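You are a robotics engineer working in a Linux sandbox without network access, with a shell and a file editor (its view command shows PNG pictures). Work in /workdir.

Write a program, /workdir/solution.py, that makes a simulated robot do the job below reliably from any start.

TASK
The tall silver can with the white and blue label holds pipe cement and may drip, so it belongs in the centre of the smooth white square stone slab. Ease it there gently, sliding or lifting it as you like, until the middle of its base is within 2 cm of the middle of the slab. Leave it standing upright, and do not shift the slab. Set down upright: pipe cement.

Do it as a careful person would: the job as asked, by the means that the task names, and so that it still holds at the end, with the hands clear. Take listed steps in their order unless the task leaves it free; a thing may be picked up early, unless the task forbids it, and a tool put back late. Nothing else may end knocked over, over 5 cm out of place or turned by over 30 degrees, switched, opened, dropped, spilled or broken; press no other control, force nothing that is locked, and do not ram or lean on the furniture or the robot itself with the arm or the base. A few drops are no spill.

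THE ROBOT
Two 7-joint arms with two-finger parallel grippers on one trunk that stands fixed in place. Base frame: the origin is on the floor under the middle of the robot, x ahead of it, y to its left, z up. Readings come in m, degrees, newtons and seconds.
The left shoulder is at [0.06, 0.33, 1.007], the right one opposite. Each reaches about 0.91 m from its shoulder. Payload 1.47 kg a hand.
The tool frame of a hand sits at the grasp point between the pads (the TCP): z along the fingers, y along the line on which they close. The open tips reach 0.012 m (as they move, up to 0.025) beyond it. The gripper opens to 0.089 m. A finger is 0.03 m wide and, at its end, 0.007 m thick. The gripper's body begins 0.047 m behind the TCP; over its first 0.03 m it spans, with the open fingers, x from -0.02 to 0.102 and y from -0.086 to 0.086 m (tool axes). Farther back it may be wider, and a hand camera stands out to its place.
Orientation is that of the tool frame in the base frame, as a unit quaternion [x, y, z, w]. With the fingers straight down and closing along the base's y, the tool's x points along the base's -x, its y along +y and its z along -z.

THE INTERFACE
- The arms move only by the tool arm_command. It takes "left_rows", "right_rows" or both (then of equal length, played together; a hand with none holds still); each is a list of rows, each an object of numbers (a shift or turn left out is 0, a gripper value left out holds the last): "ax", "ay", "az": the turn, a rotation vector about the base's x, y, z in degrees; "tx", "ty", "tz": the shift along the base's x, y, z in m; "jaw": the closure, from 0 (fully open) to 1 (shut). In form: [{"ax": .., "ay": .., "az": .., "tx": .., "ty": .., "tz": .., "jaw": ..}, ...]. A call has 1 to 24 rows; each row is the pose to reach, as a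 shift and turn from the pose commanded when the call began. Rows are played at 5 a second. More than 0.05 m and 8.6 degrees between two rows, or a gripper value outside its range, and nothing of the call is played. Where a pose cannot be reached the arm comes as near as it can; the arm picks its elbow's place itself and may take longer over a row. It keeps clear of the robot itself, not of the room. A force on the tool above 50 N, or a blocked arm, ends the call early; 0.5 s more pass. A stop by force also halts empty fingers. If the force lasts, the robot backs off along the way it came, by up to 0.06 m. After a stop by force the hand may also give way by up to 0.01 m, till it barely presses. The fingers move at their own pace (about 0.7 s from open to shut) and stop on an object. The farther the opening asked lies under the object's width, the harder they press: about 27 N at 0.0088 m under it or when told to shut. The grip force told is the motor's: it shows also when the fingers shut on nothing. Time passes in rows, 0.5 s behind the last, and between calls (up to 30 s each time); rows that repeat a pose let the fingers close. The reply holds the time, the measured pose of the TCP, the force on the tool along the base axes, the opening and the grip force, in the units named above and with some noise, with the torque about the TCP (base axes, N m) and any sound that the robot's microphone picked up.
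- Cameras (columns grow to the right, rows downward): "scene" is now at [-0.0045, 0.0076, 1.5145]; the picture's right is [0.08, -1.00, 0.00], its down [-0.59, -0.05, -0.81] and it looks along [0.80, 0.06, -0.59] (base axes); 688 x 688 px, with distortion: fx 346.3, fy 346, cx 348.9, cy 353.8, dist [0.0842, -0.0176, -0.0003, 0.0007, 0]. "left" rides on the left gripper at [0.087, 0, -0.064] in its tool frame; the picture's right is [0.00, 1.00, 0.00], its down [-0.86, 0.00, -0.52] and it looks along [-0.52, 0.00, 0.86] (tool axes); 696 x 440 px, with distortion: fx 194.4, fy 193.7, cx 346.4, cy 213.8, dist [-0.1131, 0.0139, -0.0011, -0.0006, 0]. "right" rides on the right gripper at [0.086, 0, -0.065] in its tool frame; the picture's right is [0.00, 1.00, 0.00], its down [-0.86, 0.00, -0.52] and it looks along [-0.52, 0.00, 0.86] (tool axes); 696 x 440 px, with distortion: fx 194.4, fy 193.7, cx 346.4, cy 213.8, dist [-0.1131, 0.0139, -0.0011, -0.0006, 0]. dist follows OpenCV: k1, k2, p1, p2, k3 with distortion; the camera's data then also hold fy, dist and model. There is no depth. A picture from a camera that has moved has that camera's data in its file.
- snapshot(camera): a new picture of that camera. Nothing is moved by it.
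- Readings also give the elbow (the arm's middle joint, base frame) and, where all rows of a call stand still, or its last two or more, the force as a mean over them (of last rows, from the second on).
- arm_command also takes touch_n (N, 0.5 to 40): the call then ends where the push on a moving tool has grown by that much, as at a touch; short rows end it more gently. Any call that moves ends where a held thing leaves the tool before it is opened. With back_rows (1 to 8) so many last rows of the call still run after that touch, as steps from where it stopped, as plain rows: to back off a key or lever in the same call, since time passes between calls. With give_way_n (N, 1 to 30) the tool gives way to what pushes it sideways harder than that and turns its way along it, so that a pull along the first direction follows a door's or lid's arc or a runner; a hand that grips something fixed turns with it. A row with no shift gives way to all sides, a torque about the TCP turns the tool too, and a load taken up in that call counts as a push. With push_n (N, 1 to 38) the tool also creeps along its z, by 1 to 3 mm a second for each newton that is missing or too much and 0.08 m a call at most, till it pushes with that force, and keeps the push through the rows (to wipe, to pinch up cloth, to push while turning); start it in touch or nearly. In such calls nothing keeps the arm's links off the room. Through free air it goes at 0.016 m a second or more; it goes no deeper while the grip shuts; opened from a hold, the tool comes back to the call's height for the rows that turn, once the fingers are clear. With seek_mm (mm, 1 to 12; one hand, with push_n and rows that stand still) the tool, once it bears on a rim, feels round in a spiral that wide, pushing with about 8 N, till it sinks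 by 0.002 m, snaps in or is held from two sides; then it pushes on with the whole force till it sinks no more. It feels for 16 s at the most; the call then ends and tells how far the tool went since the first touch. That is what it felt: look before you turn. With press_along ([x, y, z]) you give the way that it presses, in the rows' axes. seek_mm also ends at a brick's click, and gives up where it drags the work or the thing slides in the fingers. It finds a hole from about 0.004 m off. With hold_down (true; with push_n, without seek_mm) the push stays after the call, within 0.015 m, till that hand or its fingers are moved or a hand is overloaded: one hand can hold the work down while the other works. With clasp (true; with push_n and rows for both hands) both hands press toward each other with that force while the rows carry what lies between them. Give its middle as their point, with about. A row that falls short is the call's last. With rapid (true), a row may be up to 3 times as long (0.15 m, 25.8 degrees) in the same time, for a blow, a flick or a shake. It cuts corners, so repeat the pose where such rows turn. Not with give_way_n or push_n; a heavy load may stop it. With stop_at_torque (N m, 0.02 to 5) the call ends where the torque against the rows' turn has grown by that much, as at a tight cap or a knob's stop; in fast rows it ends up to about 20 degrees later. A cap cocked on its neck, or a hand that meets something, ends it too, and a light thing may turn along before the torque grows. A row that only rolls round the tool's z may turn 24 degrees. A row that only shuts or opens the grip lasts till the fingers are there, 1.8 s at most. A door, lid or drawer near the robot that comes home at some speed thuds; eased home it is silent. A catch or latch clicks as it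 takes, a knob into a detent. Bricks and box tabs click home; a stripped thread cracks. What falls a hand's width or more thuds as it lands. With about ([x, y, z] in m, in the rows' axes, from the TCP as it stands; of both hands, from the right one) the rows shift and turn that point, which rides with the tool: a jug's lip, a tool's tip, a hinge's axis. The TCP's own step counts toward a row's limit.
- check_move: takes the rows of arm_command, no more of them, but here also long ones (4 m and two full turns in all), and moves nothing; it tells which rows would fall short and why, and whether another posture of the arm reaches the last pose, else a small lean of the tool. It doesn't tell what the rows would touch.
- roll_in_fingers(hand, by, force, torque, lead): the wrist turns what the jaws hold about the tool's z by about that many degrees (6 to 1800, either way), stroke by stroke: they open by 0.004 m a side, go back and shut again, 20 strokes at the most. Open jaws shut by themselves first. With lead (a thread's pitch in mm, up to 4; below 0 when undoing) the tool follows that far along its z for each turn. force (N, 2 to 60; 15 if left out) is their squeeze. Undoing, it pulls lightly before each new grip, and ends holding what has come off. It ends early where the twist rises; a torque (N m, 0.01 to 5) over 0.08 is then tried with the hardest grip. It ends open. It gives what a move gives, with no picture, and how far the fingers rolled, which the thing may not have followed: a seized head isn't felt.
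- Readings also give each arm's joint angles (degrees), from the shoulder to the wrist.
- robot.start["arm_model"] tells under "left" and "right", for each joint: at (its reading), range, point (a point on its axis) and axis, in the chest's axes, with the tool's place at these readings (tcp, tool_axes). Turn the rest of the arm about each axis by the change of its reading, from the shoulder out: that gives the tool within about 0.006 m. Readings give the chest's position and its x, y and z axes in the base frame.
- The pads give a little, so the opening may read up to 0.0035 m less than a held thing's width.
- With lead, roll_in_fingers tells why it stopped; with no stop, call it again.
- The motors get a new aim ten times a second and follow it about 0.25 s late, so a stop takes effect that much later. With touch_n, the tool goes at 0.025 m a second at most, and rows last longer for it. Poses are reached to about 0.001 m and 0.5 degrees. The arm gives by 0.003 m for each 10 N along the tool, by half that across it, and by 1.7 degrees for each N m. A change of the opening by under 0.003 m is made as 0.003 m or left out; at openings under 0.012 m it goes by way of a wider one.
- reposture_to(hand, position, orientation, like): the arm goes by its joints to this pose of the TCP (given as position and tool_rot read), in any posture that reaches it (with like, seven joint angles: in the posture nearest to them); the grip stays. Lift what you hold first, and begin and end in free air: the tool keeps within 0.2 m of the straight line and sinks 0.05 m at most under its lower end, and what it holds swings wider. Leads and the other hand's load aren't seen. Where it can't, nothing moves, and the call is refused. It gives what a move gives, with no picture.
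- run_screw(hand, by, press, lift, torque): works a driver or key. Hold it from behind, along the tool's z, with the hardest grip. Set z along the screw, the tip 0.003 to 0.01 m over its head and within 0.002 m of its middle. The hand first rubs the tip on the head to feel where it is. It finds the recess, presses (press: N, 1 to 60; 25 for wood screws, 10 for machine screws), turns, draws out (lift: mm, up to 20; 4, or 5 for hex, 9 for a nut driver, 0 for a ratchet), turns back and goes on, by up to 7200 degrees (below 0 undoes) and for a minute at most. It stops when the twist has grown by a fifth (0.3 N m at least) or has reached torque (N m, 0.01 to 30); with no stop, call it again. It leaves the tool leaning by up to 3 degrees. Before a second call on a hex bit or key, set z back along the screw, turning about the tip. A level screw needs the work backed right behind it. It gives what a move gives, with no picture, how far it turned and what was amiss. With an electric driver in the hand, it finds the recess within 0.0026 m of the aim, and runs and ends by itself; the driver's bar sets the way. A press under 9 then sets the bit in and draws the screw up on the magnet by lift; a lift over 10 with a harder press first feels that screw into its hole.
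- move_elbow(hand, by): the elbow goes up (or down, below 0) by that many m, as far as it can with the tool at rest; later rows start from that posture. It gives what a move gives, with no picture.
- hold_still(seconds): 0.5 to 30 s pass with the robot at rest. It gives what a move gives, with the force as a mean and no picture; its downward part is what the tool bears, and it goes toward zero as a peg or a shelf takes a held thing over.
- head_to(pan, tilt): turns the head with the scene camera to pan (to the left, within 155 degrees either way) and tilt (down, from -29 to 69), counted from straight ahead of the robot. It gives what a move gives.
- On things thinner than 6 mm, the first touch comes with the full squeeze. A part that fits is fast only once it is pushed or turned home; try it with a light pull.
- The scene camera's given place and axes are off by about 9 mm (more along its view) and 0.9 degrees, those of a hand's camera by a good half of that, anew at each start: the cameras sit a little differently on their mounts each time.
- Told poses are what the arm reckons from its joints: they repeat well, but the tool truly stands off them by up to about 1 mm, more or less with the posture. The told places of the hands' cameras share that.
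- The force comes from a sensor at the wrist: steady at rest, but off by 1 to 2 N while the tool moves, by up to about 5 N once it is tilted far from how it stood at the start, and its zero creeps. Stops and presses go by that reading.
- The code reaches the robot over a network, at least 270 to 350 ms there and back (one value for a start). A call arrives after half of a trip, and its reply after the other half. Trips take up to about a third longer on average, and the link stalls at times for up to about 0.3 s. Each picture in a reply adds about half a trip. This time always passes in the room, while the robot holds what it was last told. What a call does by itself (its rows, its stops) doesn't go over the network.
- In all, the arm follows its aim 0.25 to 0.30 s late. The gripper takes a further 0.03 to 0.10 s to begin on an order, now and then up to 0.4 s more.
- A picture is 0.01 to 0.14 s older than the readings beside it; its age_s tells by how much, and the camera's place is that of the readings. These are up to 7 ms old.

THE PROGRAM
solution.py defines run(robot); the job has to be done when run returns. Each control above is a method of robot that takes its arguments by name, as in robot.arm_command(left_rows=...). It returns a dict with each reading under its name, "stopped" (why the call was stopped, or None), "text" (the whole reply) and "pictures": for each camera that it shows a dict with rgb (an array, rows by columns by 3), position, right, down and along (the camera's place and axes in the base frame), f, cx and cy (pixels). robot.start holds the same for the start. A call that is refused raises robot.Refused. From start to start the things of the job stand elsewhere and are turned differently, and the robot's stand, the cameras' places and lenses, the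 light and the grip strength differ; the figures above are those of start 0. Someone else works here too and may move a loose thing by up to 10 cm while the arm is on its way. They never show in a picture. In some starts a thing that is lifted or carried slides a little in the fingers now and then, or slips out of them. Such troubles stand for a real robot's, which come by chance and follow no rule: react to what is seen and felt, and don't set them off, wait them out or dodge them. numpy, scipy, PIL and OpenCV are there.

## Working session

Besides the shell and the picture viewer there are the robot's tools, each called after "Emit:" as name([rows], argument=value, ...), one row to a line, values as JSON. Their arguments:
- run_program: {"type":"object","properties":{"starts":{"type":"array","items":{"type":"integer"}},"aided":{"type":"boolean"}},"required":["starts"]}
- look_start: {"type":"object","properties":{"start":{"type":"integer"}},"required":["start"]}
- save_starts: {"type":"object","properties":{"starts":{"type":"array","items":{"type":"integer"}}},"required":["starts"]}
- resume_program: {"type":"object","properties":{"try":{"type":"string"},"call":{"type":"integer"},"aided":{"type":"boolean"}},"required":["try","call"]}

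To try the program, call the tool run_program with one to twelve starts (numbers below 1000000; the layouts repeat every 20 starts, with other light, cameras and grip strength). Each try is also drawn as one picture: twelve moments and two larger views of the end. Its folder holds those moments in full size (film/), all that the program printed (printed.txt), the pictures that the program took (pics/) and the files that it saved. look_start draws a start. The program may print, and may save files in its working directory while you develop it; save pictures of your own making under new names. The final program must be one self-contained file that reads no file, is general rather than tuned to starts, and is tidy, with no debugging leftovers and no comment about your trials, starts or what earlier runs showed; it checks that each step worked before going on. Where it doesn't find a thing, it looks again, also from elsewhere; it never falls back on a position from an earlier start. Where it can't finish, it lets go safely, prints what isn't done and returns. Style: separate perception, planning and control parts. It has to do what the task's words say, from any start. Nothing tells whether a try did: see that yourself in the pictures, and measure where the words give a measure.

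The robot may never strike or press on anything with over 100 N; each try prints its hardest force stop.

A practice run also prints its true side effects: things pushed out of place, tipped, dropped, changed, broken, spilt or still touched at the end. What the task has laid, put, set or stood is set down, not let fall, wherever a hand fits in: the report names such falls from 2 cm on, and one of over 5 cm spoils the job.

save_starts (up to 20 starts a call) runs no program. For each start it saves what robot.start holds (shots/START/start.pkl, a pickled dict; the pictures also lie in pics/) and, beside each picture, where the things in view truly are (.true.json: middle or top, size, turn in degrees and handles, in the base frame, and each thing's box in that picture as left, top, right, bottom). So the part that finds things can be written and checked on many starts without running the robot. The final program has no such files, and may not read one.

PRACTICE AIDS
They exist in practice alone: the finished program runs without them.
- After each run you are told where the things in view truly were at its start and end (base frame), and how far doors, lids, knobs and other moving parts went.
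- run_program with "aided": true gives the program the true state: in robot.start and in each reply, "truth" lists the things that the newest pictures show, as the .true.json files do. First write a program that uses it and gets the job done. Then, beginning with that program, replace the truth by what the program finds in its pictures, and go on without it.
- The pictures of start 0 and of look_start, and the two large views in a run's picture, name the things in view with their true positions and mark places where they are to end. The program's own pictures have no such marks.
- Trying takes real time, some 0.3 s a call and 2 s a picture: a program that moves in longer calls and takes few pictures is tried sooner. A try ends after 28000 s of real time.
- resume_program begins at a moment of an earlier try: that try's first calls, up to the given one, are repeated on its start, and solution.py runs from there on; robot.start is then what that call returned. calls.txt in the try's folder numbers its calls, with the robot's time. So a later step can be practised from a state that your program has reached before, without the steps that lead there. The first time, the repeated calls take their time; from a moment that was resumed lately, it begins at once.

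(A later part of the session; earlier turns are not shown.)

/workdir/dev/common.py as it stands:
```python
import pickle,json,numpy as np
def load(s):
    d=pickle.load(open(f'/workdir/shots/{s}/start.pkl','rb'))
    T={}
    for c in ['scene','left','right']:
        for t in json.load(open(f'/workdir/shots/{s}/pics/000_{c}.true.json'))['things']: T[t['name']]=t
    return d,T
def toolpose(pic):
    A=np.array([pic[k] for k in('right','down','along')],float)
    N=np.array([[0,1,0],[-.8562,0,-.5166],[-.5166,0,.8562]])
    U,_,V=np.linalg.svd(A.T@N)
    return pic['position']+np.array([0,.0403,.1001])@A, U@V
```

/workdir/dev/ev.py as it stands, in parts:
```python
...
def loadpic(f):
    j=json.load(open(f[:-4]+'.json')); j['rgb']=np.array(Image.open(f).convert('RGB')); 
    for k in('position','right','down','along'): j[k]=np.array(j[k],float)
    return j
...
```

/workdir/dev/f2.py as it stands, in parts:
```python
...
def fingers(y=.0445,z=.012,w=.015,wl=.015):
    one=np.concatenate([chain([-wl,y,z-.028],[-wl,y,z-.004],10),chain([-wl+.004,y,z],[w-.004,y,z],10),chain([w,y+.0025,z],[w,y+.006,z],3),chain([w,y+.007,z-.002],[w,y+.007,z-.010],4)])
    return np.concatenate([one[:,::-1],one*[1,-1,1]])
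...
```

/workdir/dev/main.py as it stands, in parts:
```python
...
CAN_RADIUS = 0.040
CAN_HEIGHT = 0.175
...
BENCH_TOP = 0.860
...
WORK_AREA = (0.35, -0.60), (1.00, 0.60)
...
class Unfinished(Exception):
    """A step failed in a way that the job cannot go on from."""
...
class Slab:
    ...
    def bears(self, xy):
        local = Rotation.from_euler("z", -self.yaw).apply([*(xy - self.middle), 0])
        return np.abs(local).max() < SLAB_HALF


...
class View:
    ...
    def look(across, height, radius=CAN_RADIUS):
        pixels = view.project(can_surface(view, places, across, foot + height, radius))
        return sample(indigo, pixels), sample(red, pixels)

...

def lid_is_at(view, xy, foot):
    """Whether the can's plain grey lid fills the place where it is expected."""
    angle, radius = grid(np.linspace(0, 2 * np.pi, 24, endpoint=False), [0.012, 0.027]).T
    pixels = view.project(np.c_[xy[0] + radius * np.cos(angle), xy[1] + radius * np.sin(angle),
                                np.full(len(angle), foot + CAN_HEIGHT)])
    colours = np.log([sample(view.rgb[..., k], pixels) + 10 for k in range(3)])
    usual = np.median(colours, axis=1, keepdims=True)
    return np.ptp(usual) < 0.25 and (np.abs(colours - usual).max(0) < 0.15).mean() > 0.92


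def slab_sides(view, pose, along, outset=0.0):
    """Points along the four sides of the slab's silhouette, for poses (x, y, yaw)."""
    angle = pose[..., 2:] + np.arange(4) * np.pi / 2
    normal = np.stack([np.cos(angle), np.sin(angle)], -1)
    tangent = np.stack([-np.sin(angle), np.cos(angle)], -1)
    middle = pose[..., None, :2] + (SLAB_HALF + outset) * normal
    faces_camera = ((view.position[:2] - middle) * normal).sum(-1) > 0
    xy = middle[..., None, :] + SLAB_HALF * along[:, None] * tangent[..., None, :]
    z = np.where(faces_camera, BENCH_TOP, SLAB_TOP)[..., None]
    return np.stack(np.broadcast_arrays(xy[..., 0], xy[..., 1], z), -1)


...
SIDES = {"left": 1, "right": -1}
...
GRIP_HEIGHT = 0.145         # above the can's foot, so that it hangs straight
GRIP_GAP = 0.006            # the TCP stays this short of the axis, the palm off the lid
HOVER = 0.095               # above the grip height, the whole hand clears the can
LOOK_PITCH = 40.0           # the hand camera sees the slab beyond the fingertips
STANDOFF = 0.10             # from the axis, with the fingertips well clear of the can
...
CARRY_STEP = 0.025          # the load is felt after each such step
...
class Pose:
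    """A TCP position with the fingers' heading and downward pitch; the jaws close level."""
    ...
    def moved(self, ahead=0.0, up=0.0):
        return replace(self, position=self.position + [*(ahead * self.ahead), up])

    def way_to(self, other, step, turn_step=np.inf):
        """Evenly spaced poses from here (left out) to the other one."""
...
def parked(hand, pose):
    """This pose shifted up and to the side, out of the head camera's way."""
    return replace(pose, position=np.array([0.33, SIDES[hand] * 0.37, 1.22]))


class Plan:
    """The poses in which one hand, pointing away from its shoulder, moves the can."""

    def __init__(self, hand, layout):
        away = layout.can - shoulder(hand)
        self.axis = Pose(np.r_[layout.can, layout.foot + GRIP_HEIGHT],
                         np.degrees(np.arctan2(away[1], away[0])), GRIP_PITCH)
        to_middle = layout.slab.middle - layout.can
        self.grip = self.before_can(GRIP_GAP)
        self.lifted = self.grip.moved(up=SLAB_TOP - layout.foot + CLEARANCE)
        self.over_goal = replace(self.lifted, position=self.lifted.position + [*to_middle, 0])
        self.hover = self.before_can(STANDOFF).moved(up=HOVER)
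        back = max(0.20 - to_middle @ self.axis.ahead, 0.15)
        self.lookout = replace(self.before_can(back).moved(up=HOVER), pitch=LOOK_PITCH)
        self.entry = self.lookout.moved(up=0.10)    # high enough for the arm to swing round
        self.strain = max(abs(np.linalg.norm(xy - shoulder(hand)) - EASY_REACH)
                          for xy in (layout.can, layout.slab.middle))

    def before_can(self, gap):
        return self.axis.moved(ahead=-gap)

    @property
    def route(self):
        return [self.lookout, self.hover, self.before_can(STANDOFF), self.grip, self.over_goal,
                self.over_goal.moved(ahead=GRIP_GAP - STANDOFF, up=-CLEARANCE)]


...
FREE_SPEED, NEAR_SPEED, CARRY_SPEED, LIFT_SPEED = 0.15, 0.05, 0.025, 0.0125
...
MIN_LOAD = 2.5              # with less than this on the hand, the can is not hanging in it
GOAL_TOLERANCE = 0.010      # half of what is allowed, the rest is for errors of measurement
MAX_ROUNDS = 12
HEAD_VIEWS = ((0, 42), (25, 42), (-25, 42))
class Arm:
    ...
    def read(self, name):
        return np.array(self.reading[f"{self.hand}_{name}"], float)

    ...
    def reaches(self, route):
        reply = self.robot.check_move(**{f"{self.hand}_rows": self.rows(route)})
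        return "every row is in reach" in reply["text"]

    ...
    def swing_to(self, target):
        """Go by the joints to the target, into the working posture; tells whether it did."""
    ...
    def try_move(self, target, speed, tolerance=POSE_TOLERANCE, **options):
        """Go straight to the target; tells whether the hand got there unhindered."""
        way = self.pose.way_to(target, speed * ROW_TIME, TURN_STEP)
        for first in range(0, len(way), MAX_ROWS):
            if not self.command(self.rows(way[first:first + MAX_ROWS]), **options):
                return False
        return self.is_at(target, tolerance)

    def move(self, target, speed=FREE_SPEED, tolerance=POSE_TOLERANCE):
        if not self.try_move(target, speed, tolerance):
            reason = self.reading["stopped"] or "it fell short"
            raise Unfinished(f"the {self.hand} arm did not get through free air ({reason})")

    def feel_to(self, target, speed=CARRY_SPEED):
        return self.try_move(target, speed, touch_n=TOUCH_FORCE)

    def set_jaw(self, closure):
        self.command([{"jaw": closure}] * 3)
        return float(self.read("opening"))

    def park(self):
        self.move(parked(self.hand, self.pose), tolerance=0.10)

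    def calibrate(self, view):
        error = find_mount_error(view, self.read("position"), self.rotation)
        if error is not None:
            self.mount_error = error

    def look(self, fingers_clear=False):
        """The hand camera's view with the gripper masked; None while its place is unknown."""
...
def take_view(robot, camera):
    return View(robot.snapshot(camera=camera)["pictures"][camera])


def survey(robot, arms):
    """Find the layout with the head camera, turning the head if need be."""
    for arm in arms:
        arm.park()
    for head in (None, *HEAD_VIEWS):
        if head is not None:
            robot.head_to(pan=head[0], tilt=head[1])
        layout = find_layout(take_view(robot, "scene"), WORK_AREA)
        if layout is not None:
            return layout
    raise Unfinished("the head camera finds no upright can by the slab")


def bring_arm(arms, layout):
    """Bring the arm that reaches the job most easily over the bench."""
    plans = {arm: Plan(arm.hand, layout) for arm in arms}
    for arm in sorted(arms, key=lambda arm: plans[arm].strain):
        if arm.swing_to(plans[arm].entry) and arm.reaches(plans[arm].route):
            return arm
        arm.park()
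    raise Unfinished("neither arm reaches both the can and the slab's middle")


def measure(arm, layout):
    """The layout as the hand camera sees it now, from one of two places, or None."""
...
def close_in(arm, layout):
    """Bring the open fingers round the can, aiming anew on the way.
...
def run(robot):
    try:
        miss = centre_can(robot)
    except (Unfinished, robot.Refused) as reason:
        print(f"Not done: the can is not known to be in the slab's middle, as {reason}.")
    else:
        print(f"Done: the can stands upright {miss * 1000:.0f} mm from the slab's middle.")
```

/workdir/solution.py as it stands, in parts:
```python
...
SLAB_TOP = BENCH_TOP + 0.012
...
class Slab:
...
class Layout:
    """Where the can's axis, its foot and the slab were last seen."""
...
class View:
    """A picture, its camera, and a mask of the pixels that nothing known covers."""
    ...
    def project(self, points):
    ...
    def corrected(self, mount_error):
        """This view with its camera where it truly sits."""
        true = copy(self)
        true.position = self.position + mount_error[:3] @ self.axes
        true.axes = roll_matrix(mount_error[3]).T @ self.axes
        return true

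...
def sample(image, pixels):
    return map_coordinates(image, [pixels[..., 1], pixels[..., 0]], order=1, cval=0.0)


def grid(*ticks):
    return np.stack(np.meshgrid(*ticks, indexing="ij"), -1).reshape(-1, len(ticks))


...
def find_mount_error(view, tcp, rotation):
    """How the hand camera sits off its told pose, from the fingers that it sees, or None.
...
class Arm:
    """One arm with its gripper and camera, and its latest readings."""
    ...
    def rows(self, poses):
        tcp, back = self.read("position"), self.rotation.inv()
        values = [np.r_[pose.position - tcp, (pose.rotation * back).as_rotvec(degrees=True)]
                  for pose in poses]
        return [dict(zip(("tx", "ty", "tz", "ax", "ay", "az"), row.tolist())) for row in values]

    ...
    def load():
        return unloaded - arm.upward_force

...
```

View /workdir/runs/012_start107/film.png

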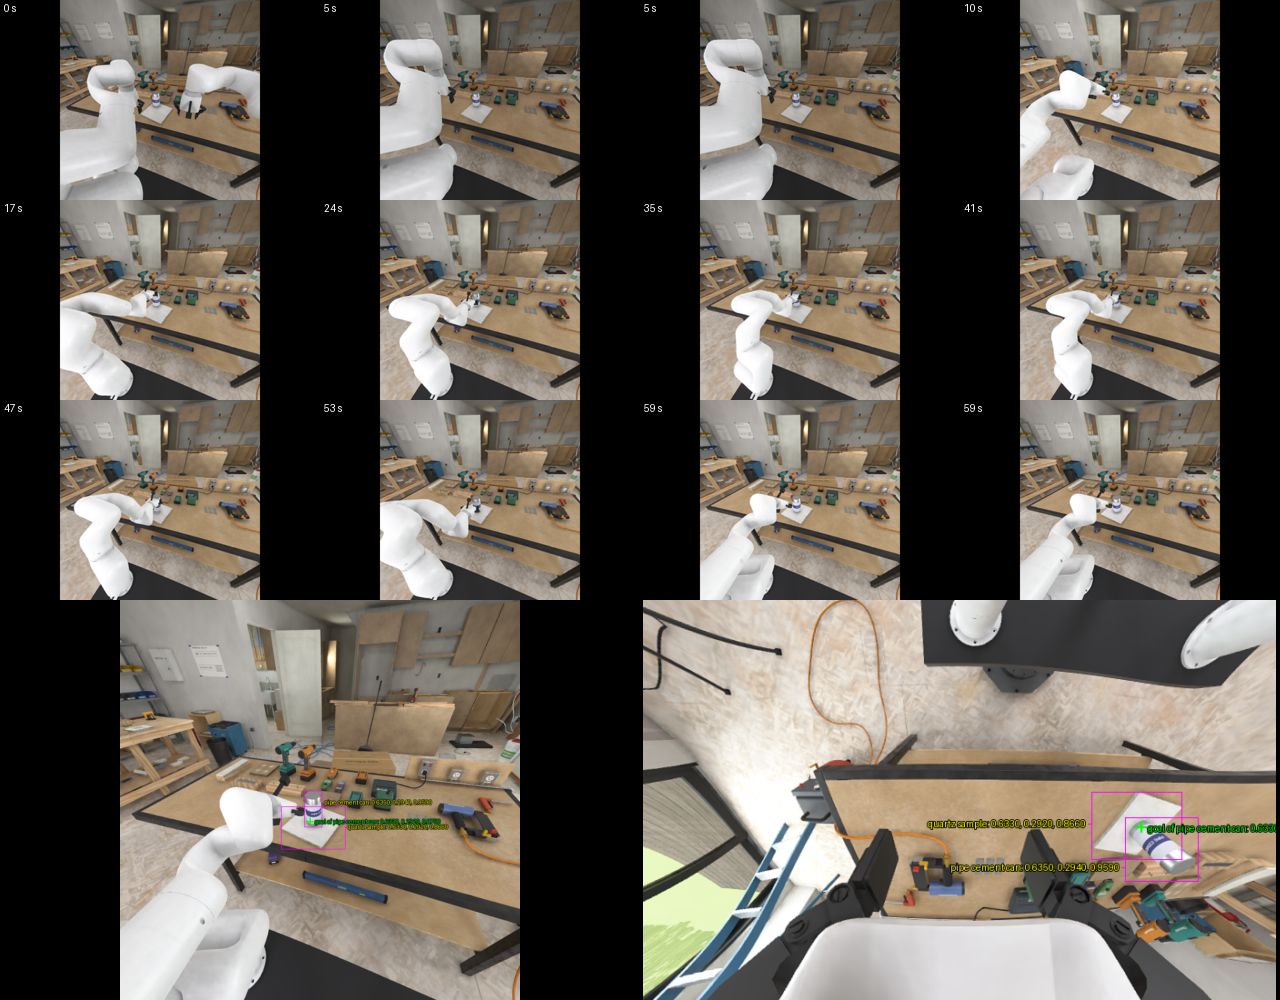

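```bash
cd /workdir/dev && grep -B7 -e 'tcp\[-6.2 -3.6' -e 'tcp\[-4.0  2.3' /tmp/ev.txt | cut -c1-170; grep -e 'band 0.6' -e 'band 0.7[0-3]' /tmp/ev.txt | cut -c1-150; python3 - <<'E'
s=open('main.py').read()
def rep(a,b):
    global s
    assert s.count(a)==1,a
    s=s.replace(a,b)
a=s.index('def survey(robot'); b=s.index('def bring_arm')
s=s[:a]+'''def overviews(robot, arms):
    """Views of the whole bench, taken as they are asked for: by the head, then by each hand."""
    for arm in arms:
        arm.park()
    yield take_view(robot, "scene")
    for pan, tilt in HEAD_VIEWS:
        robot.head_to(pan=pan, tilt=tilt)
        yield take_view(robot, "scene")
    for arm in arms:
        view = arm.look(fingers_clear=True) if arm.swing_to(overlooking(arm.hand)) else None
        arm.park()
        if view is not None:
            yield view


def survey(robot, arms):
    """Find the layout anywhere on the bench."""
    for view in overviews(robot, arms):
        layout = find_layout(view, WORK_AREA)
        if layout is not None:
            return layout
    raise Unfinished("no camera finds an upright can by the slab")


'''+s[b:]
rep('''class Plan:
''','''def overlooking(hand):
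    """A pose from which the hand camera sees the near part of the bench."""
    return Pose(np.array([0.36, SIDES[hand] * 0.15, 1.20]), -SIDES[hand] * 20.0, LOOK_PITCH)


class Plan:
''')
open('main.py','w').write(s)
E
cat >> mk.py <<'E'
if 'blind' in sys.argv:
    s+='''
_fl=find_layout; _n=[0]
def find_layout(view,area):
    if area is WORK_AREA:
        _n[0]+=1
        r=_fl(view,area); print('overview',_n[0],None if r is None else (r.can.round(3),r.slab.middle.round(3)))
        return r if _n[0]>5 else None
    return _fl(view,area)
'''
    open('/workdir/solution.py','w').write(s)
E
python3 mk.py dbg blind; cd ..; python3 -c "import solution"
```

```text
  start left fing 0.93 [ 6.9 -2.2 15.2  0.2]
  start right fing 1.00 [ 2.2 -8.2 -7.0  0.3]
  004_scene band 0.83/0.27 46/56 77/81 75/81 77/81 can[ 6.5 -0.5] slab[15.0 -0.4]
  010_left fing 0.85 [ 6.6 -2.2 15.4  0.1] band 0.99/0.27 51/56 85/85 85/85 43/82 can[ 4.2 -0.3] slab[ 6.1 -2.1]
  015_left gap 0.10 band 0.70 53/56 can[3.2 0.2]
  019_left gap 0.10 band 0.99 53/56 can[2.3 1.5]
  023_left gap 0.06 band 0.95 55/56 can[1.8 1.8]
  026_left lid True tcp[-4.0  2.3]
--
  start left fing 0.93 [ 4.2  6.3 -2.5 -0.1]
  start right fing 0.89 [-0.9 -5.5  4.4 -0.0]
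  003_scene band 0.95/0.27 45/56 78/81 76/81 31/78 can[6.4 0.1] slab[11.7  2.1]
  009_left fing 0.74 [ 3.9  7.2 -2.7  0.0] band 0.99/0.28 48/56 80/80 80/80 80/80 can[ 1.0 -4.3] slab[ 4.1 -3.9]
  014_left gap 0.10 band 0.83 51/56 can[ 1.2 -4.3]
  018_left gap 0.10 band 0.98 50/56 can[-0.3 -3.6]
  022_left gap 0.06 band 0.91 53/56 can[ 0.2 -3.4]
  025_left lid True tcp[-6.2 -3.6]
  015_left gap 0.10 band 0.70 53/56 can[3.2 0.2]
  015_left gap 0.10 band 0.71 52/56 can[ 0.9 -0.3]
  015_left gap 0.11 band 0.71 48/56 can[-1.9  0.6]
  023_left gap 0.06 band 0.68 53/56 can[-0.8  0.4]
  015_left gap 0.11 band 0.68 55/56 can[-1.4  0.7]
  023_left gap 0.06 band 0.73 51/56 can[-0.4  0.1]
```

Emit:
run_program(starts=[147,145,148,141])

```text
start 147: the program ran to its end; ended at 84 s after 48 calls; force stops 0; side effects: none; picture: runs/013_start147/film.png
truly, at the start (base frame, m): pipe cement can middle [0.72, 0.332, 0.959], turned -14.0 degrees; quartz sample middle [0.633, 0.292, 0.866], turned -14.0 degrees; laser level switch middle [0.887, -0.067, 0.975], turned to -25.0 degrees (shut -25.0, open 25.0)
truly, at the end (base frame, m): pipe cement can middle [0.636, 0.294, 0.959], turned -13.0 degrees; quartz sample middle [0.633, 0.292, 0.866], turned -14.0 degrees
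truly, parts that move: laser level switch turns from -25 (shut) to 25 (open) degrees: -25 at the start, -25 to -25 on the way, -25 at the end
overview 1 (array([0.719, 0.324]), array([0.636, 0.286]))
overview 2 (array([0.714, 0.322]), array([0.63 , 0.284]))
overview 3 (array([0.719, 0.325]), array([0.636, 0.287]))
overview 4 (array([0.709, 0.32 ]), array([0.625, 0.282]))
overview 5 (array([0.723, 0.332]), array([0.638, 0.294]))
overview 6 (array([0.72, 0.33]), array([0.636, 0.3  ]))
Done: the can stands upright 2 mm from the slab's middle.

start 145: the program ran to its end; ended at 88 s after 48 calls; force stops 0; side effects: none; picture: runs/013_start145/film.png
truly, at the start (base frame, m): pipe cement can middle [0.523, -0.156, 0.959], turned 102.0 degrees; quartz sample middle [0.598, -0.217, 0.866], turned 102.0 degrees
truly, at the end (base frame, m): pipe cement can middle [0.599, -0.219, 0.959], turned 102.0 degrees; quartz sample middle [0.598, -0.217, 0.866], turned 102.0 degrees; laser level switch middle [0.82, -0.204, 0.975], turned to -25.0 degrees (shut -25.0, open 25.0); laser level middle [0.82, -0.187, 0.91], turned 0.0 degrees
truly, parts that move: laser level switch turns from -25 (shut) to 25 (open) degrees: -25 at the start, -25 to -25 on the way, -25 at the end
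overview 1 (array([ 0.526, -0.152]), array([ 0.605, -0.214]))
overview 2 (array([ 0.521, -0.153]), array([ 0.598, -0.213]))
overview 3 (array([ 0.516, -0.155]), array([ 0.591, -0.215]))
overview 4 (array([ 0.526, -0.151]), array([ 0.604, -0.212]))
overview 5 (array([ 0.524, -0.156]), array([ 0.601, -0.223]))
overview 6 (array([ 0.521, -0.156]), array([ 0.596, -0.216]))
Done: the can stands upright 0 mm from the slab's middle.

start 148: the program ran to its end; ended at 91 s after 48 calls; force stops 0; side effects: none; picture: runs/013_start148/film.png
truly, at the start (base frame, m): pipe cement can middle [0.796, 0.059, 0.959], turned -26.0 degrees; quartz sample middle [0.702, 0.038, 0.866], turned -26.0 degrees
truly, at the end (base frame, m): pipe cement can middle [0.701, 0.036, 0.959], turned -27.0 degrees; quartz sample middle [0.702, 0.038, 0.866], turned -26.0 degrees
overview 1 (array([0.769, 0.059]), array([0.681, 0.04 ]))
overview 2 (array([0.768, 0.058]), array([0.681, 0.038]))
overview 3 (array([0.766, 0.054]), array([0.68 , 0.033]))
overview 4 (array([0.771, 0.061]), array([0.686, 0.041]))
overview 5 (array([0.787, 0.061]), array([0.698, 0.038]))
overview 6 (array([0.792, 0.057]), array([0.702, 0.038]))
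Done: the can stands upright 1 mm from the slab's middle.

start 141: the program ran to its end; ended at 84 s after 48 calls; force stops 0; side effects: none; picture: runs/013_start141/film.png
truly, at the start (base frame, m): pipe cement can middle [0.492, -0.019, 0.959], turned 90.0 degrees; quartz sample middle [0.553, -0.093, 0.866], turned 90.0 degrees
truly, at the end (base frame, m): pipe cement can middle [0.556, -0.095, 0.959], turned 91.0 degrees; quartz sample middle [0.553, -0.093, 0.866], turned 90.0 degrees
truly, parts that move: laser level switch turns from -25 (shut) to 25 (open) degrees: -25 at the start, -25 to -25 on the way, -25 at the end
overview 1 (array([ 0.488, -0.028]), array([ 0.55 , -0.105]))
overview 2 (array([ 0.49 , -0.029]), array([ 0.552, -0.106]))
overview 3 (array([ 0.495, -0.031]), array([ 0.558, -0.108]))
overview 4 (array([ 0.486, -0.027]), array([ 0.547, -0.103]))
overview 5 (array([ 0.494, -0.018]), array([ 0.557, -0.094]))
overview 6 (array([ 0.493, -0.019]), array([ 0.554, -0.093]))
Done: the can stands upright 2 mm from the slab's middle.
```

```bash
cd /workdir/dev && cat > lid.py <<'E'
from ev import *
def one(run):
    err={}; out=[]; prev=None
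    for h in('left','right'):
        pic=loadpic(f'{run}/pics/000_{h}.png'); p,M=toolpose(pic); err[h]=S.find_mount_error(S.View(pic),p,Rotation.from_matrix(M))
    log=pickle.load(open(run+'/calls.pkl','rb')); pics=[f for f in sorted(glob.glob(run+'/pics/*.png')) if '/000_' not in f]; k=-1
    for i,(n,kw,r) in enumerate(log[:-1]):
        if n!='snapshot': continue
        k+=1; nx=log[i+1]
        if nx[0]=='arm_command' and list(nx[1].values())[0][0].get('jaw')==1:
            h=kw['camera']; r=log[i-1][2]; p=np.array(r[h+'_position']); z=Rotation.from_quat(r[h+'_tool_rot']).as_matrix()[:2,2]
            xy=p[:2]+.006*z/np.linalg.norm(z); v=S.View(loadpic(pics[k])).corrected(err[h])
            angle,radius=S.grid(np.linspace(0,2*np.pi,24,endpoint=False),[.012,.027]).T
            px=v.project(np.c_[xy[0]+radius*np.cos(angle),xy[1]+radius*np.sin(angle),np.full(48,p[2]+.03)])
            c=np.log([S.sample(v.rgb[...,j],px)+10 for j in range(3)]); u=np.median(c,axis=1,keepdims=True); dv=np.sort(np.abs(c-u).max(0))
            out.append((dv[-4],np.ptp(u),np.exp(u[1,0])-10,pics[k]))
    return out
with Pool(2) as P: R=sum(P.map(one,[r[:-10] for r in sorted(glob.glob('../runs/0*/calls.pkl')) if '008_' not in r]),[])
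print(len(R))
for r in sorted(R)[::-1][:6]: print('dev %.3f cast %.3f level %.0f %s'%r)
for r in sorted(R,key=lambda r:-r[1])[:4]: print('dev %.3f cast %.3f level %.0f %s'%r)
ims=[np.array(Image.open(r[3]).convert('RGB')) for r in sorted(R)[::-1][:3]+sorted(R,key=lambda r:-r[1])[:1]]
Image.fromarray(np.vstack([np.hstack(ims[:2]),np.hstack(ims[2:])])).save('/tmp/a.png')
E
python3 lid.py
cat >> mk.py <<'E'
if 'reach' in sys.argv:
    s+='''
def _run(robot):
    import pickle
    arms=[Arm(robot,h) for h in SIDES]; out=[]
    for arm in arms: arm.park()
    for arm in arms:
        arm.swing_to(overlooking(arm.hand))
        for x in (0.52,0.58,0.70,0.76):
            for y in (-0.40,-0.27,-0.13,0,0.13,0.27,0.40):
                for a in np.radians([0,90,180,270])+np.radians(45)*(round(y*7.5)%2):
                    m=np.array([x,y]); L=Layout(m+0.097*np.array([np.cos(a),np.sin(a)]),SLAB_TOP,Slab(m,0)); P=Plan(arm.hand,L)
                    t=robot.check_move(**{arm.hand+'_rows':arm.rows([P.entry,*P.route])})['text']
                    out.append((x,y,round(np.degrees(a)),arm.hand,P.strain,t))
        arm.park()
    pickle.dump(out,open('reach.pkl','wb'))
'''
    open('/workdir/solution.py','w').write(s)
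E
python3 mk.py dbg reach
```

```text
55
dev 0.132 cast 0.065 level 148 ../runs/010_start110/pics/026_right.png
dev 0.120 cast 0.006 level 174 ../runs/011_start114/pics/025_right.png
dev 0.112 cast 0.022 level 141 ../runs/007_start30/pics/026_right.png
dev 0.105 cast 0.081 level 162 ../runs/006_start2/pics/026_right.png
dev 0.103 cast 0.022 level 159 ../runs/007_start23/pics/027_right.png
dev 0.101 cast 0.057 level 147 ../runs/011_start113/pics/026_right.png
dev 0.079 cast 0.142 level 157 ../runs/011_start118/pics/026_left.png
dev 0.053 cast 0.085 level 165 ../runs/011_start128/pics/027_left.png
dev 0.069 cast 0.083 level 152 ../runs/010_start101/pics/026_left.png
dev 0.100 cast 0.081 level 153 ../runs/007_start37/pics/025_right.png
```

Emit:
run_program(starts=[140])

```text
start 140: the program ran to its end; ended at 92 s after 230 calls; force stops 0; side effects: none; picture: runs/014_start140/film.png
truly, at the start (base frame, m): pipe cement can middle [0.627, 0.092, 0.959], turned 88.0 degrees; quartz sample middle [0.684, 0.015, 0.866], turned 88.0 degrees
truly, at the end (base frame, m): pipe cement can middle [0.627, 0.092, 0.959], turned 88.0 degrees; quartz sample middle [0.684, 0.015, 0.866], turned 88.0 degrees
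```

View /tmp/a.png

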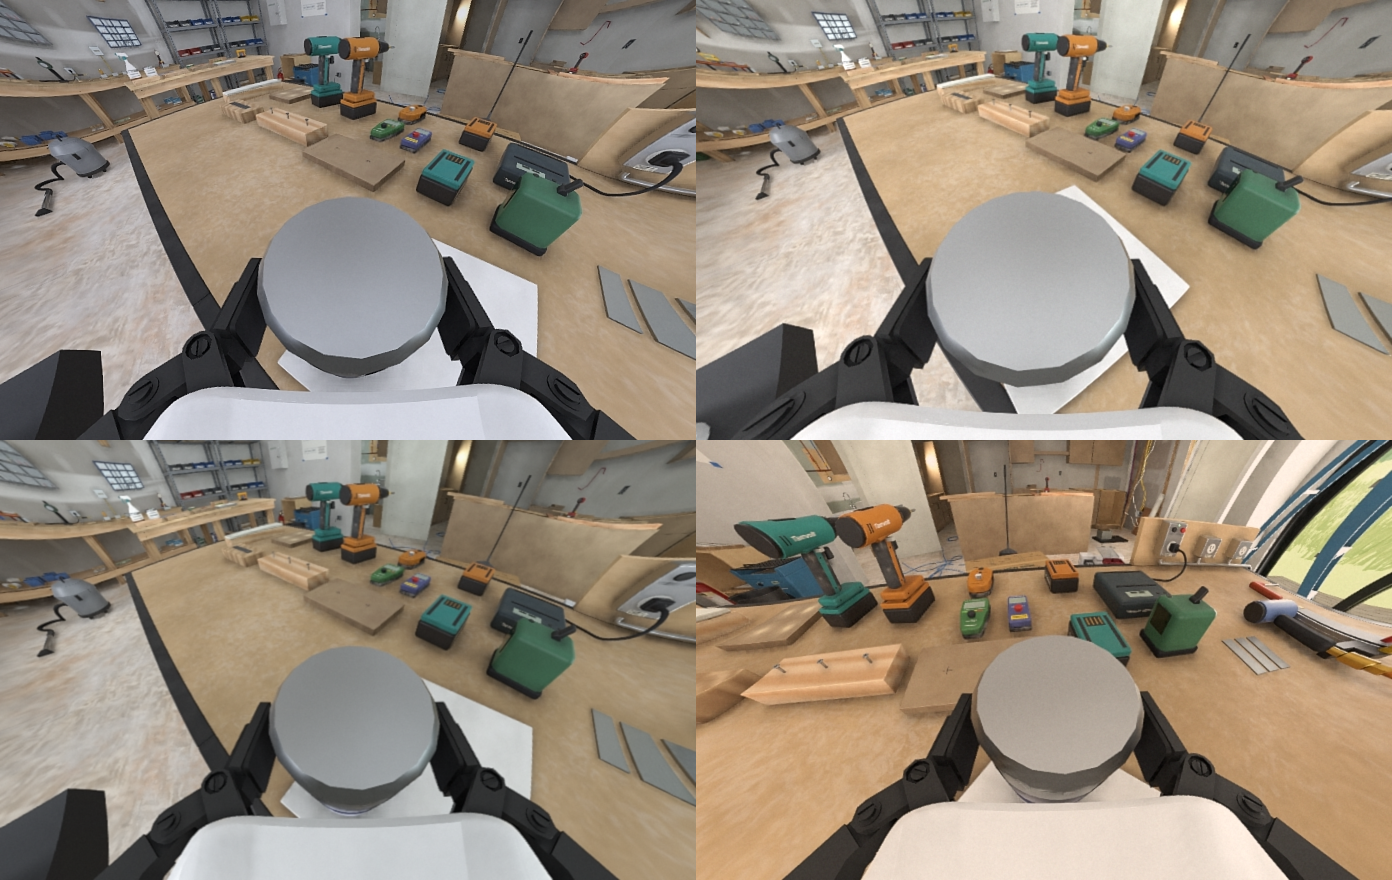

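```bash
cd /workdir/dev && python3 - <<'E'
s=open('main.py').read()
a=s.index('def lid_is_at'); b=s.index('def slab_sides')
s=s[:a]+'''def lid_is_at(view, xy, foot):
    """Whether a ring just inside the lid's expected rim is grey and crosses no edge."""
    angle = np.linspace(0, 2 * np.pi, 37)
    ring = np.c_[np.cos(angle), np.sin(angle), 0 * angle] * 0.027 + [*xy, foot + CAN_HEIGHT]
    colours = np.log([sample(view.rgb[..., k], view.project(ring)) + 10 for k in range(3)])
    steps = np.abs(np.diff(colours)).max(0)
    return np.ptp(np.median(colours, axis=1)) < 0.35 and (steps > 0.15).sum() < 2


'''+s[b:]
open('main.py','w').write(s)
s=open('lid.py').read()
a=s.index('            angle,radius'); b=s.index('    return out')
s=s[:a]+'''            angle=np.linspace(0,2*np.pi,37); ring=np.c_[np.cos(angle),np.sin(angle),0*angle]*.027+[*xy,p[2]+.03]
            c=np.log([S.sample(v.rgb[...,j],v.project(ring))+10 for j in range(3)]); st=np.sort(np.abs(np.diff(c)).max(0))
            acc=[np.mean([S.lid_is_at(v,xy+d*np.array([np.cos(t),np.sin(t)]),p[2]-.145) for t in np.arange(8)*np.pi/4]) for d in(0,.004,.007,.012,.018,.03,.05)]
            out.append((st[-2],np.ptp(np.median(c,axis=1)),*acc))
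    return out
with Pool(2) as P: R=np.array(sum(P.map(one,[r[:-10] for r in sorted(glob.glob('../runs/0*/calls.pkl')) if '008_' not in r]),[]))
np.set_printoptions(precision=3); print(len(R),R[:,:2].max(0),R[:,2:].mean(0))
'''
open('lid.py','w').write(s)
E
python3 lid.py; python3 - <<'E'
import pickle,collections
o=pickle.load(open('/workdir/runs/014_start140/reach.pkl','rb')); D=collections.defaultdict(list)
for x,y,a,h,st,t in o: D[x,y,a].append((st,h,t))
first=second=none=0
for k,v in D.items():
    v.sort(); ok=['every row' in t for _,_,t in v]
    first+=ok[0]; second+=(not ok[0]) and ok[1]
    if not ok[0]: print(k,'second ok' if ok[1] else 'NONE',[(round(s,2),h,t[t.find('('):][:70]) for s,h,t in v])
print(len(D),first,second)
E
```

```text
55 [0.046 0.138] [1.000 1.000 0.932 0.059 0.005 0.002 0.005]
112 112 0
```

```bash
cd /workdir/dev && sed -n '/^# Planning/,$p' main.py
```

```text
# Planning
# --------------------------------------------------------------------------------------

SIDES = {"left": 1, "right": -1}
SHOULDER_X, SHOULDER_Y = 0.06, 0.33
EASY_REACH = 0.68           # from the shoulder, the arm neither folded nor stretched
WORK_POSTURE = [10, -40, 15, 135, 20, 35, -15]      # elbow up, wrist far from its limits
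GRIP_PITCH = 15.0           # keeps the wrist well above the bench
GRIP_HEIGHT = 0.145         # above the can's foot, so that it hangs straight
GRIP_GAP = 0.006            # the TCP stays this short of the axis, the palm off the lid
HOVER = 0.095               # above the grip height, the whole hand clears the can
LOOK_PITCH = 40.0           # the hand camera sees the slab beyond the fingertips
STANDOFF = 0.10             # from the axis, with the fingertips well clear of the can
CLEARANCE = 0.010           # between the carried can and the slab
CARRY_STEP = 0.025          # the load is felt after each such step


@dataclass
class Pose:
    """A TCP position with the fingers' heading and downward pitch; the jaws close level."""
    position: np.ndarray
    heading: float
    pitch: float

    @property
    def ahead(self):
        return np.array([np.cos(np.radians(self.heading)), np.sin(np.radians(self.heading))])

    @property
    def rotation(self):
        return Rotation.from_euler("ZYZ", [self.heading, 90 + self.pitch, 180], degrees=True)

    def moved(self, ahead=0.0, up=0.0):
        return replace(self, position=self.position + [*(ahead * self.ahead), up])

    def way_to(self, other, step, turn_step=np.inf):
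        """Evenly spaced poses from here (left out) to the other one."""
        start, end = (np.r_[p.position, p.heading, p.pitch] for p in (self, other))
        change = end - start
        count = max(np.linalg.norm(change[:3]) / step, np.linalg.norm(change[3:]) / turn_step, 1)
        return [Pose(row[:3], *row[3:])
                for row in np.linspace(start, end, int(np.ceil(count)) + 1)[1:]]


def shoulder(hand):
    return np.array([SHOULDER_X, SIDES[hand] * SHOULDER_Y])


def parked(hand, pose):
    """This pose shifted up and to the side, out of the head camera's way."""
    return replace(pose, position=np.array([0.33, SIDES[hand] * 0.37, 1.22]))


def overlooking(hand):
    """A pose from which the hand camera sees the near part of the bench."""
    return Pose(np.array([0.36, SIDES[hand] * 0.15, 1.20]), -SIDES[hand] * 20.0, LOOK_PITCH)


class Plan:
    """The poses in which one hand, pointing away from its shoulder, moves the can."""

    def __init__(self, hand, layout):
        away = layout.can - shoulder(hand)
        self.axis = Pose(np.r_[layout.can, layout.foot + GRIP_HEIGHT],
                         np.degrees(np.arctan2(away[1], away[0])), GRIP_PITCH)
        to_middle = layout.slab.middle - layout.can
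        self.grip = self.before_can(GRIP_GAP)
        self.lifted = self.grip.moved(up=SLAB_TOP - layout.foot + CLEARANCE)
        self.over_goal = replace(self.lifted, position=self.lifted.position + [*to_middle, 0])
        self.hover = self.before_can(STANDOFF).moved(up=HOVER)
        back = max(0.20 - to_middle @ self.axis.ahead, 0.15)
        self.lookout = replace(self.before_can(back).moved(up=HOVER), pitch=LOOK_PITCH)
        self.entry = self.lookout.moved(up=0.10)    # high enough for the arm to swing round
        self.strain = max(abs(np.linalg.norm(xy - shoulder(hand)) - EASY_REACH)
                          for xy in (layout.can, layout.slab.middle))

    def before_can(self, gap):
        return self.axis.moved(ahead=-gap)

    @property
    def route(self):
        return [self.lookout, self.hover, self.before_can(STANDOFF), self.grip, self.over_goal,
                self.over_goal.moved(ahead=GRIP_GAP - STANDOFF, up=-CLEARANCE)]


# --------------------------------------------------------------------------------------
# Control
# --------------------------------------------------------------------------------------

ROW_TIME, MAX_ROWS, TURN_STEP = 0.2, 24, 7.5
FREE_SPEED, NEAR_SPEED, CARRY_SPEED, LIFT_SPEED = 0.15, 0.05, 0.025, 0.0125
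POSE_TOLERANCE = 0.008
TOUCH_FORCE = 3.5
MIN_LOAD = 2.5              # with less than this on the hand, the can is not hanging in it
GOAL_TOLERANCE = 0.010      # half of what is allowed, the rest is for errors of measurement
MAX_ROUNDS = 12
HEAD_VIEWS = ((0, 42), (25, 42), (-25, 42))


class Arm:
    """One arm with its gripper and camera, and its latest readings."""

    def __init__(self, robot, hand):
        self.robot, self.hand, self.reading = robot, hand, robot.start
        self.mount_error = None
        self.calibrate(View(robot.start["pictures"][hand]))

    def read(self, name):
        return np.array(self.reading[f"{self.hand}_{name}"], float)

    @property
    def rotation(self):
        return Rotation.from_quat(self.read("tool_rot"))

    @property
    def pose(self):
        x, y, z = self.rotation.as_matrix().T
        heading, pitch = np.degrees(np.arctan2([y[0], -z[2]], [-y[1], x[2]]))
        return Pose(self.read("position"), heading, pitch)

    @property
    def upward_force(self):
        return self.read("wrist_force")[2]

    def rows(self, poses):
        tcp, back = self.read("position"), self.rotation.inv()
        values = [np.r_[pose.position - tcp, (pose.rotation * back).as_rotvec(degrees=True)]
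                  for pose in poses]
        return [dict(zip(("tx", "ty", "tz", "ax", "ay", "az"), row.tolist())) for row in values]

    def command(self, rows, **options):
        self.reading = self.robot.arm_command(**{f"{self.hand}_rows": rows}, **options)
        return self.reading["stopped"] is None

    def reaches(self, route):
        reply = self.robot.check_move(**{f"{self.hand}_rows": self.rows(route)})
        return "every row is in reach" in reply["text"]

    def is_at(self, target, tolerance=POSE_TOLERANCE):
        return np.linalg.norm(self.read("position") - target.position) < tolerance

    def swing_to(self, target):
        """Go by the joints to the target, into the working posture; tells whether it did."""
        try:
            self.reading = self.robot.reposture_to(
                hand=self.hand, position=target.position.tolist(),
                orientation=target.rotation.as_quat().tolist(), like=WORK_POSTURE)
        except self.robot.Refused:
            return False
        return self.is_at(target)

    def try_move(self, target, speed, tolerance=POSE_TOLERANCE, **options):
        """Go straight to the target; tells whether the hand got there unhindered."""
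        way = self.pose.way_to(target, speed * ROW_TIME, TURN_STEP)
        for first in range(0, len(way), MAX_ROWS):
            if not self.command(self.rows(way[first:first + MAX_ROWS]), **options):
                return False
        return self.is_at(target, tolerance)

    def move(self, target, speed=FREE_SPEED, tolerance=POSE_TOLERANCE):
        if not self.try_move(target, speed, tolerance):
            reason = self.reading["stopped"] or "it fell short"
            raise Unfinished(f"the {self.hand} arm did not get through free air ({reason})")

    def feel_to(self, target, speed=CARRY_SPEED):
        return self.try_move(target, speed, touch_n=TOUCH_FORCE)

    def set_jaw(self, closure):
        self.command([{"jaw": closure}] * 3)
        return float(self.read("opening"))

    def park(self):
        self.move(parked(self.hand, self.pose), tolerance=0.10)

    def calibrate(self, view):
        error = find_mount_error(view, self.read("position"), self.rotation)
        if error is not None:
            self.mount_error = error

    def look(self, fingers_clear=False):
        """The hand camera's view with the gripper masked; None while its place is unknown."""
        self.reading = self.robot.hold_still(seconds=0.5)
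        view = take_view(self.robot, self.hand)
        if fingers_clear:
            self.calibrate(view)
        if self.mount_error is None:
            return None
        view = view.corrected(self.mount_error)
        return view.without(gripper_silhouette(view, self.read("position"), self.rotation))


def take_view(robot, camera):
    return View(robot.snapshot(camera=camera)["pictures"][camera])


def overviews(robot, arms):
    """Views of the whole bench, taken as they are asked for: by the head, then by each hand."""
    for arm in arms:
        arm.park()
    yield take_view(robot, "scene")
    for pan, tilt in HEAD_VIEWS:
        robot.head_to(pan=pan, tilt=tilt)
        yield take_view(robot, "scene")
    for arm in arms:
        view = arm.look(fingers_clear=True) if arm.swing_to(overlooking(arm.hand)) else None
        arm.park()
        if view is not None:
            yield view


def survey(robot, arms):
    """Find the layout anywhere on the bench."""
    for view in overviews(robot, arms):
        layout = find_layout(view, WORK_AREA)
        if layout is not None:
            return layout
    raise Unfinished("no camera finds an upright can by the slab")


def bring_arm(arms, layout):
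    """Bring the arm that reaches the job most easily over the bench."""
    plans = {arm: Plan(arm.hand, layout) for arm in arms}
    for arm in sorted(arms, key=lambda arm: plans[arm].strain):
        if arm.swing_to(plans[arm].entry) and arm.reaches(plans[arm].route):
            return arm
        arm.park()
    raise Unfinished("neither arm reaches both the can and the slab's middle")


def measure(arm, layout):
    """The layout as the hand camera sees it now, from one of two places, or None."""
    lookout = Plan(arm.hand, layout).lookout
    if arm.pose.position[2] < lookout.position[2] - 0.02:
        arm.move(arm.pose.moved(up=HOVER))
    for pose in (lookout, replace(lookout.moved(ahead=-0.03, up=0.06), pitch=LOOK_PITCH + 10)):
        arm.move(pose)
        view = arm.look(fingers_clear=True)
        seen = view and find_layout(view, area_round(layout.can, 0.2))
        if seen:
            return seen
    return None


def close_in(arm, layout):
    """Bring the open fingers round the can, aiming anew on the way.

    Returns the plan for the can as last seen, or None if it has moved or was touched.
    """
    plan = Plan(arm.hand, layout)
    arm.move(plan.hover)
    for leeway, gap in ((0.015, STANDOFF), (0.015, 0.06), (0.005, GRIP_GAP)):
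        can = find_can(arm.look(), area_round(layout.can, 0.04), layout.foot)
        if can is None or np.linalg.norm(can - layout.can) > leeway:
            return None
        layout = replace(layout, can=can)
        plan = Plan(arm.hand, layout)
        if not arm.feel_to(plan.before_can(gap)):
            return None
    return plan if lid_is_at(arm.look(), layout.can, layout.foot) else None


def carry(arm, plan):
    """Grip the can and take it toward the goal for as long as it hangs in the fingers.

    However that ends, the can is set down and the fingers are opened.
    """
    unloaded = arm.upward_force

    def load():
        return unloaded - arm.upward_force

    try:
        if abs(arm.set_jaw(1.0) - 2 * CAN_RADIUS) > 0.005:
            print("The fingers did not close on the can.")
            return
        free = arm.try_move(plan.lifted, LIFT_SPEED)
        for pose in plan.lifted.way_to(plan.over_goal, CARRY_STEP):
            if not free or load() < MIN_LOAD:
                print("The can no longer hangs free in the fingers; taking it anew.")
                return
            free = arm.feel_to(pose)
    finally:
        lowest = plan.grip.position[2] - 0.005
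        landed = max(load() - 1.0, MIN_LOAD)        # once its support shares the weight
        for _ in range(3):
            if load() < landed:
                break
            arm.feel_to(arm.pose.moved(up=lowest - arm.pose.position[2]), LIFT_SPEED)
        arm.set_jaw(0.0)


def shift_can(arm, layout):
    """Have one go at the job and draw back; returns the layout that is now expected."""
    plan = None
    try:
        plan = close_in(arm, layout)
        if plan is None:
            print("The can is not where it was seen; looking again.")
        else:
            carry(arm, plan)
    finally:
        here = arm.pose
        can = here.moved(ahead=GRIP_GAP).position[:2] if plan else layout.can
        gap = (can - here.position[:2]) @ here.ahead
        arm.move(here.moved(ahead=min(gap - STANDOFF, 0)), NEAR_SPEED)
    return Layout(can, SLAB_TOP if layout.slab.bears(can) else BENCH_TOP, layout.slab)


def centre_can(robot):
    """Move the can until it is seen upright in the middle; returns how far off it is."""
    arms = [Arm(robot, hand) for hand in SIDES]
    arm = expected = None
    for rounds_left in reversed(range(MAX_ROUNDS)):
        if expected is None:
            expected = survey(robot, arms)
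            arm = bring_arm(arms, expected)
        seen = measure(arm, expected)
        if seen is None:
            expected = None
        elif seen.miss < GOAL_TOLERANCE:
            return seen.miss
        elif rounds_left == 0:
            raise Unfinished(f"the can still stands {seen.miss * 1000:.0f} mm from the middle")
        elif not arm.reaches(Plan(arm.hand, seen).route):
            expected = None
        elif np.linalg.norm(seen.can - expected.can) > 0.04:
            expected = seen     # it has been moved: look from the proper place first
        else:
            expected = shift_can(arm, seen)
    raise Unfinished("the hand camera does not find the can and the slab")


def run(robot):
    try:
        miss = centre_can(robot)
    except (Unfinished, robot.Refused) as reason:
        print(f"Not done: the can is not known to be in the slab's middle, as {reason}.")
    else:
        print(f"Done: the can stands upright {miss * 1000:.0f} mm from the slab's middle.")
```

```bash
cd /workdir/dev && python3 - <<'E'
s=open('main.py').read()
def rep(a,b):
    global s
    assert s.count(a)==1,a
    s=s.replace(a,b)
rep('''POSE_TOLERANCE = 0.008
''','''POSE_TOLERANCE = 0.008
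LOOSE_TOLERANCE = 0.05      # for poses that only serve to see, or to be out of the way
''')
rep('self.move(parked(self.hand, self.pose), tolerance=0.10)','self.move(parked(self.hand, self.pose), tolerance=LOOSE_TOLERANCE)')
rep('''        self.mount_error = None
        self.calibrate(''','''        self.setbacks = 0       # how often it could not see or reach the job
        self.mount_error = None
        self.calibrate(''')
rep('''    """Bring the arm that reaches the job most easily over the bench."""''','''    """Bring the arm over the bench that has failed least and reaches the job most easily."""''')
rep('key=lambda arm: plans[arm].strain)','key=lambda arm: (arm.setbacks, plans[arm].strain))')
rep('''    lookout = Plan(arm.hand, layout).lookout
    if arm.pose.position[2] < lookout.position[2] - 0.02:
        arm.move(arm.pose.moved(up=HOVER))
    for pose in (lookout, replace(lookout.moved(ahead=-0.03, up=0.06), pitch=LOOK_PITCH + 10)):
        arm.move(pose)
''','''    lookout = Plan(arm.hand, layout).lookout
    for pose in (lookout, replace(lookout.moved(ahead=-0.03, up=0.06), pitch=LOOK_PITCH + 10)):
        arm.move(pose, tolerance=LOOSE_TOLERANCE)
''')
rep('''        return replace(self, position=self.position + [*(ahead * self.ahead), up])
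''','''        return replace(self, position=self.position + [*(ahead * self.ahead), up])

    def at_height(self, z):
        return self.moved(up=z - self.position[2])
''')
rep('''    for leeway, gap in ((0.015, STANDOFF), (0.015, 0.06), (0.005, GRIP_GAP)):
''','''    for gap, leeway in APPROACH:
''')
rep('''CLEARANCE = 0.010 ''','''APPROACH = (                # each step's gap, and by how much a new sighting may differ
    (STANDOFF, 0.015), (0.06, 0.015), (GRIP_GAP, 0.005))
CLEARANCE = 0.010 ''')
a=s.index('def carry(arm, plan)'); b=s.index('def run(robot)')
s=s[:a]+'''def set_down(arm, plan, unloaded):
    """Lower the can until its support shares the weight, and open the fingers."""
    landed = min(arm.upward_force + 1.0, unloaded - MIN_LOAD)
    for _ in range(3):
        if arm.upward_force > landed:
            break
        arm.feel_to(arm.pose.at_height(plan.grip.position[2] - 0.005), LIFT_SPEED)
    if not any(arm.set_jaw(0.0) > 2 * CAN_RADIUS + 0.005 for _ in range(3)):
        raise Unfinished("the fingers do not open")


def carry(arm, plan):
    """Grip the can and take it toward the goal for as long as it hangs in the fingers.

    However that ends, the can is set down and let go.
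    """
    unloaded = arm.upward_force
    try:
        if abs(arm.set_jaw(1.0) - 2 * CAN_RADIUS) > 0.005:
            print("The fingers did not close on the can; looking again.")
            return
        free = arm.try_move(plan.lifted, LIFT_SPEED)
        for pose in plan.lifted.way_to(plan.over_goal, CARRY_STEP):
            if not free or unloaded - arm.upward_force < MIN_LOAD:
                print("The can does not hang free in the fingers; looking again.")
                return
            free = arm.feel_to(pose)
    finally:
        set_down(arm, plan, unloaded)


def draw_back(arm, can):
    """Take the open hand straight back from the can, then up above it."""
    here = arm.pose
    gap = (can - here.position[:2]) @ here.ahead
    clear = here.moved(ahead=min(gap - STANDOFF, 0))
    arm.move(clear, NEAR_SPEED)
    arm.move(clear.at_height(SLAB_TOP + GRIP_HEIGHT + HOVER))


def shift_can(arm, layout):
    """Have one go at moving the can; returns the layout that is expected afterwards."""
    can = layout.can
    plan = close_in(arm, layout)
    if plan is None:
        print("The can is not where it was seen; looking again.")
    else:
        carry(arm, plan)
        can = arm.pose.moved(ahead=GRIP_GAP).position[:2]
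    draw_back(arm, can)
    return Layout(can, SLAB_TOP if layout.slab.bears(can) else BENCH_TOP, layout.slab)


def centre_can(robot):
    """Move the can until it is seen upright in the middle; returns how far off it is."""
    arms = [Arm(robot, hand) for hand in SIDES]
    arm = expected = None
    for rounds_left in reversed(range(MAX_ROUNDS)):
        if expected is None:
            expected = survey(robot, arms)
            arm = bring_arm(arms, expected)
        seen = measure(arm, expected)
        if seen is not None and seen.miss < GOAL_TOLERANCE:
            return seen.miss
        if seen is None or not arm.reaches(Plan(arm.hand, seen).route):
            arm.setbacks += 1
            expected = None
        elif rounds_left == 0:
            raise Unfinished(f"it still stands {seen.miss * 1000:.0f} mm from there")
        elif np.linalg.norm(seen.can - expected.can) > 0.04:
            expected = seen     # far from where it was expected: look from the proper place
        else:
            expected = shift_can(arm, seen)
    raise Unfinished("neither hand can both see and reach it")


'''+s[b:]
open('main.py','w').write(s)
E
cat >> mk.py <<'E'
if 'swap' in sys.argv:
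    s+='''
_fl=find_layout; _n=[0]
def find_layout(view,area):
    if area is not WORK_AREA:
        _n[0]+=1
        if _n[0] in (1,2,4,5): return None
    return _fl(view,area)
'''
    open('/workdir/solution.py','w').write(s)
E
python3 mk.py dbg swap drop; cd ..; python3 -c "import solution"; python3 -m pyflakes dev/main.py 2>&1 | head; awk 'length>99' dev/main.py
```

```text
python3.13: No module named pyflakes
```

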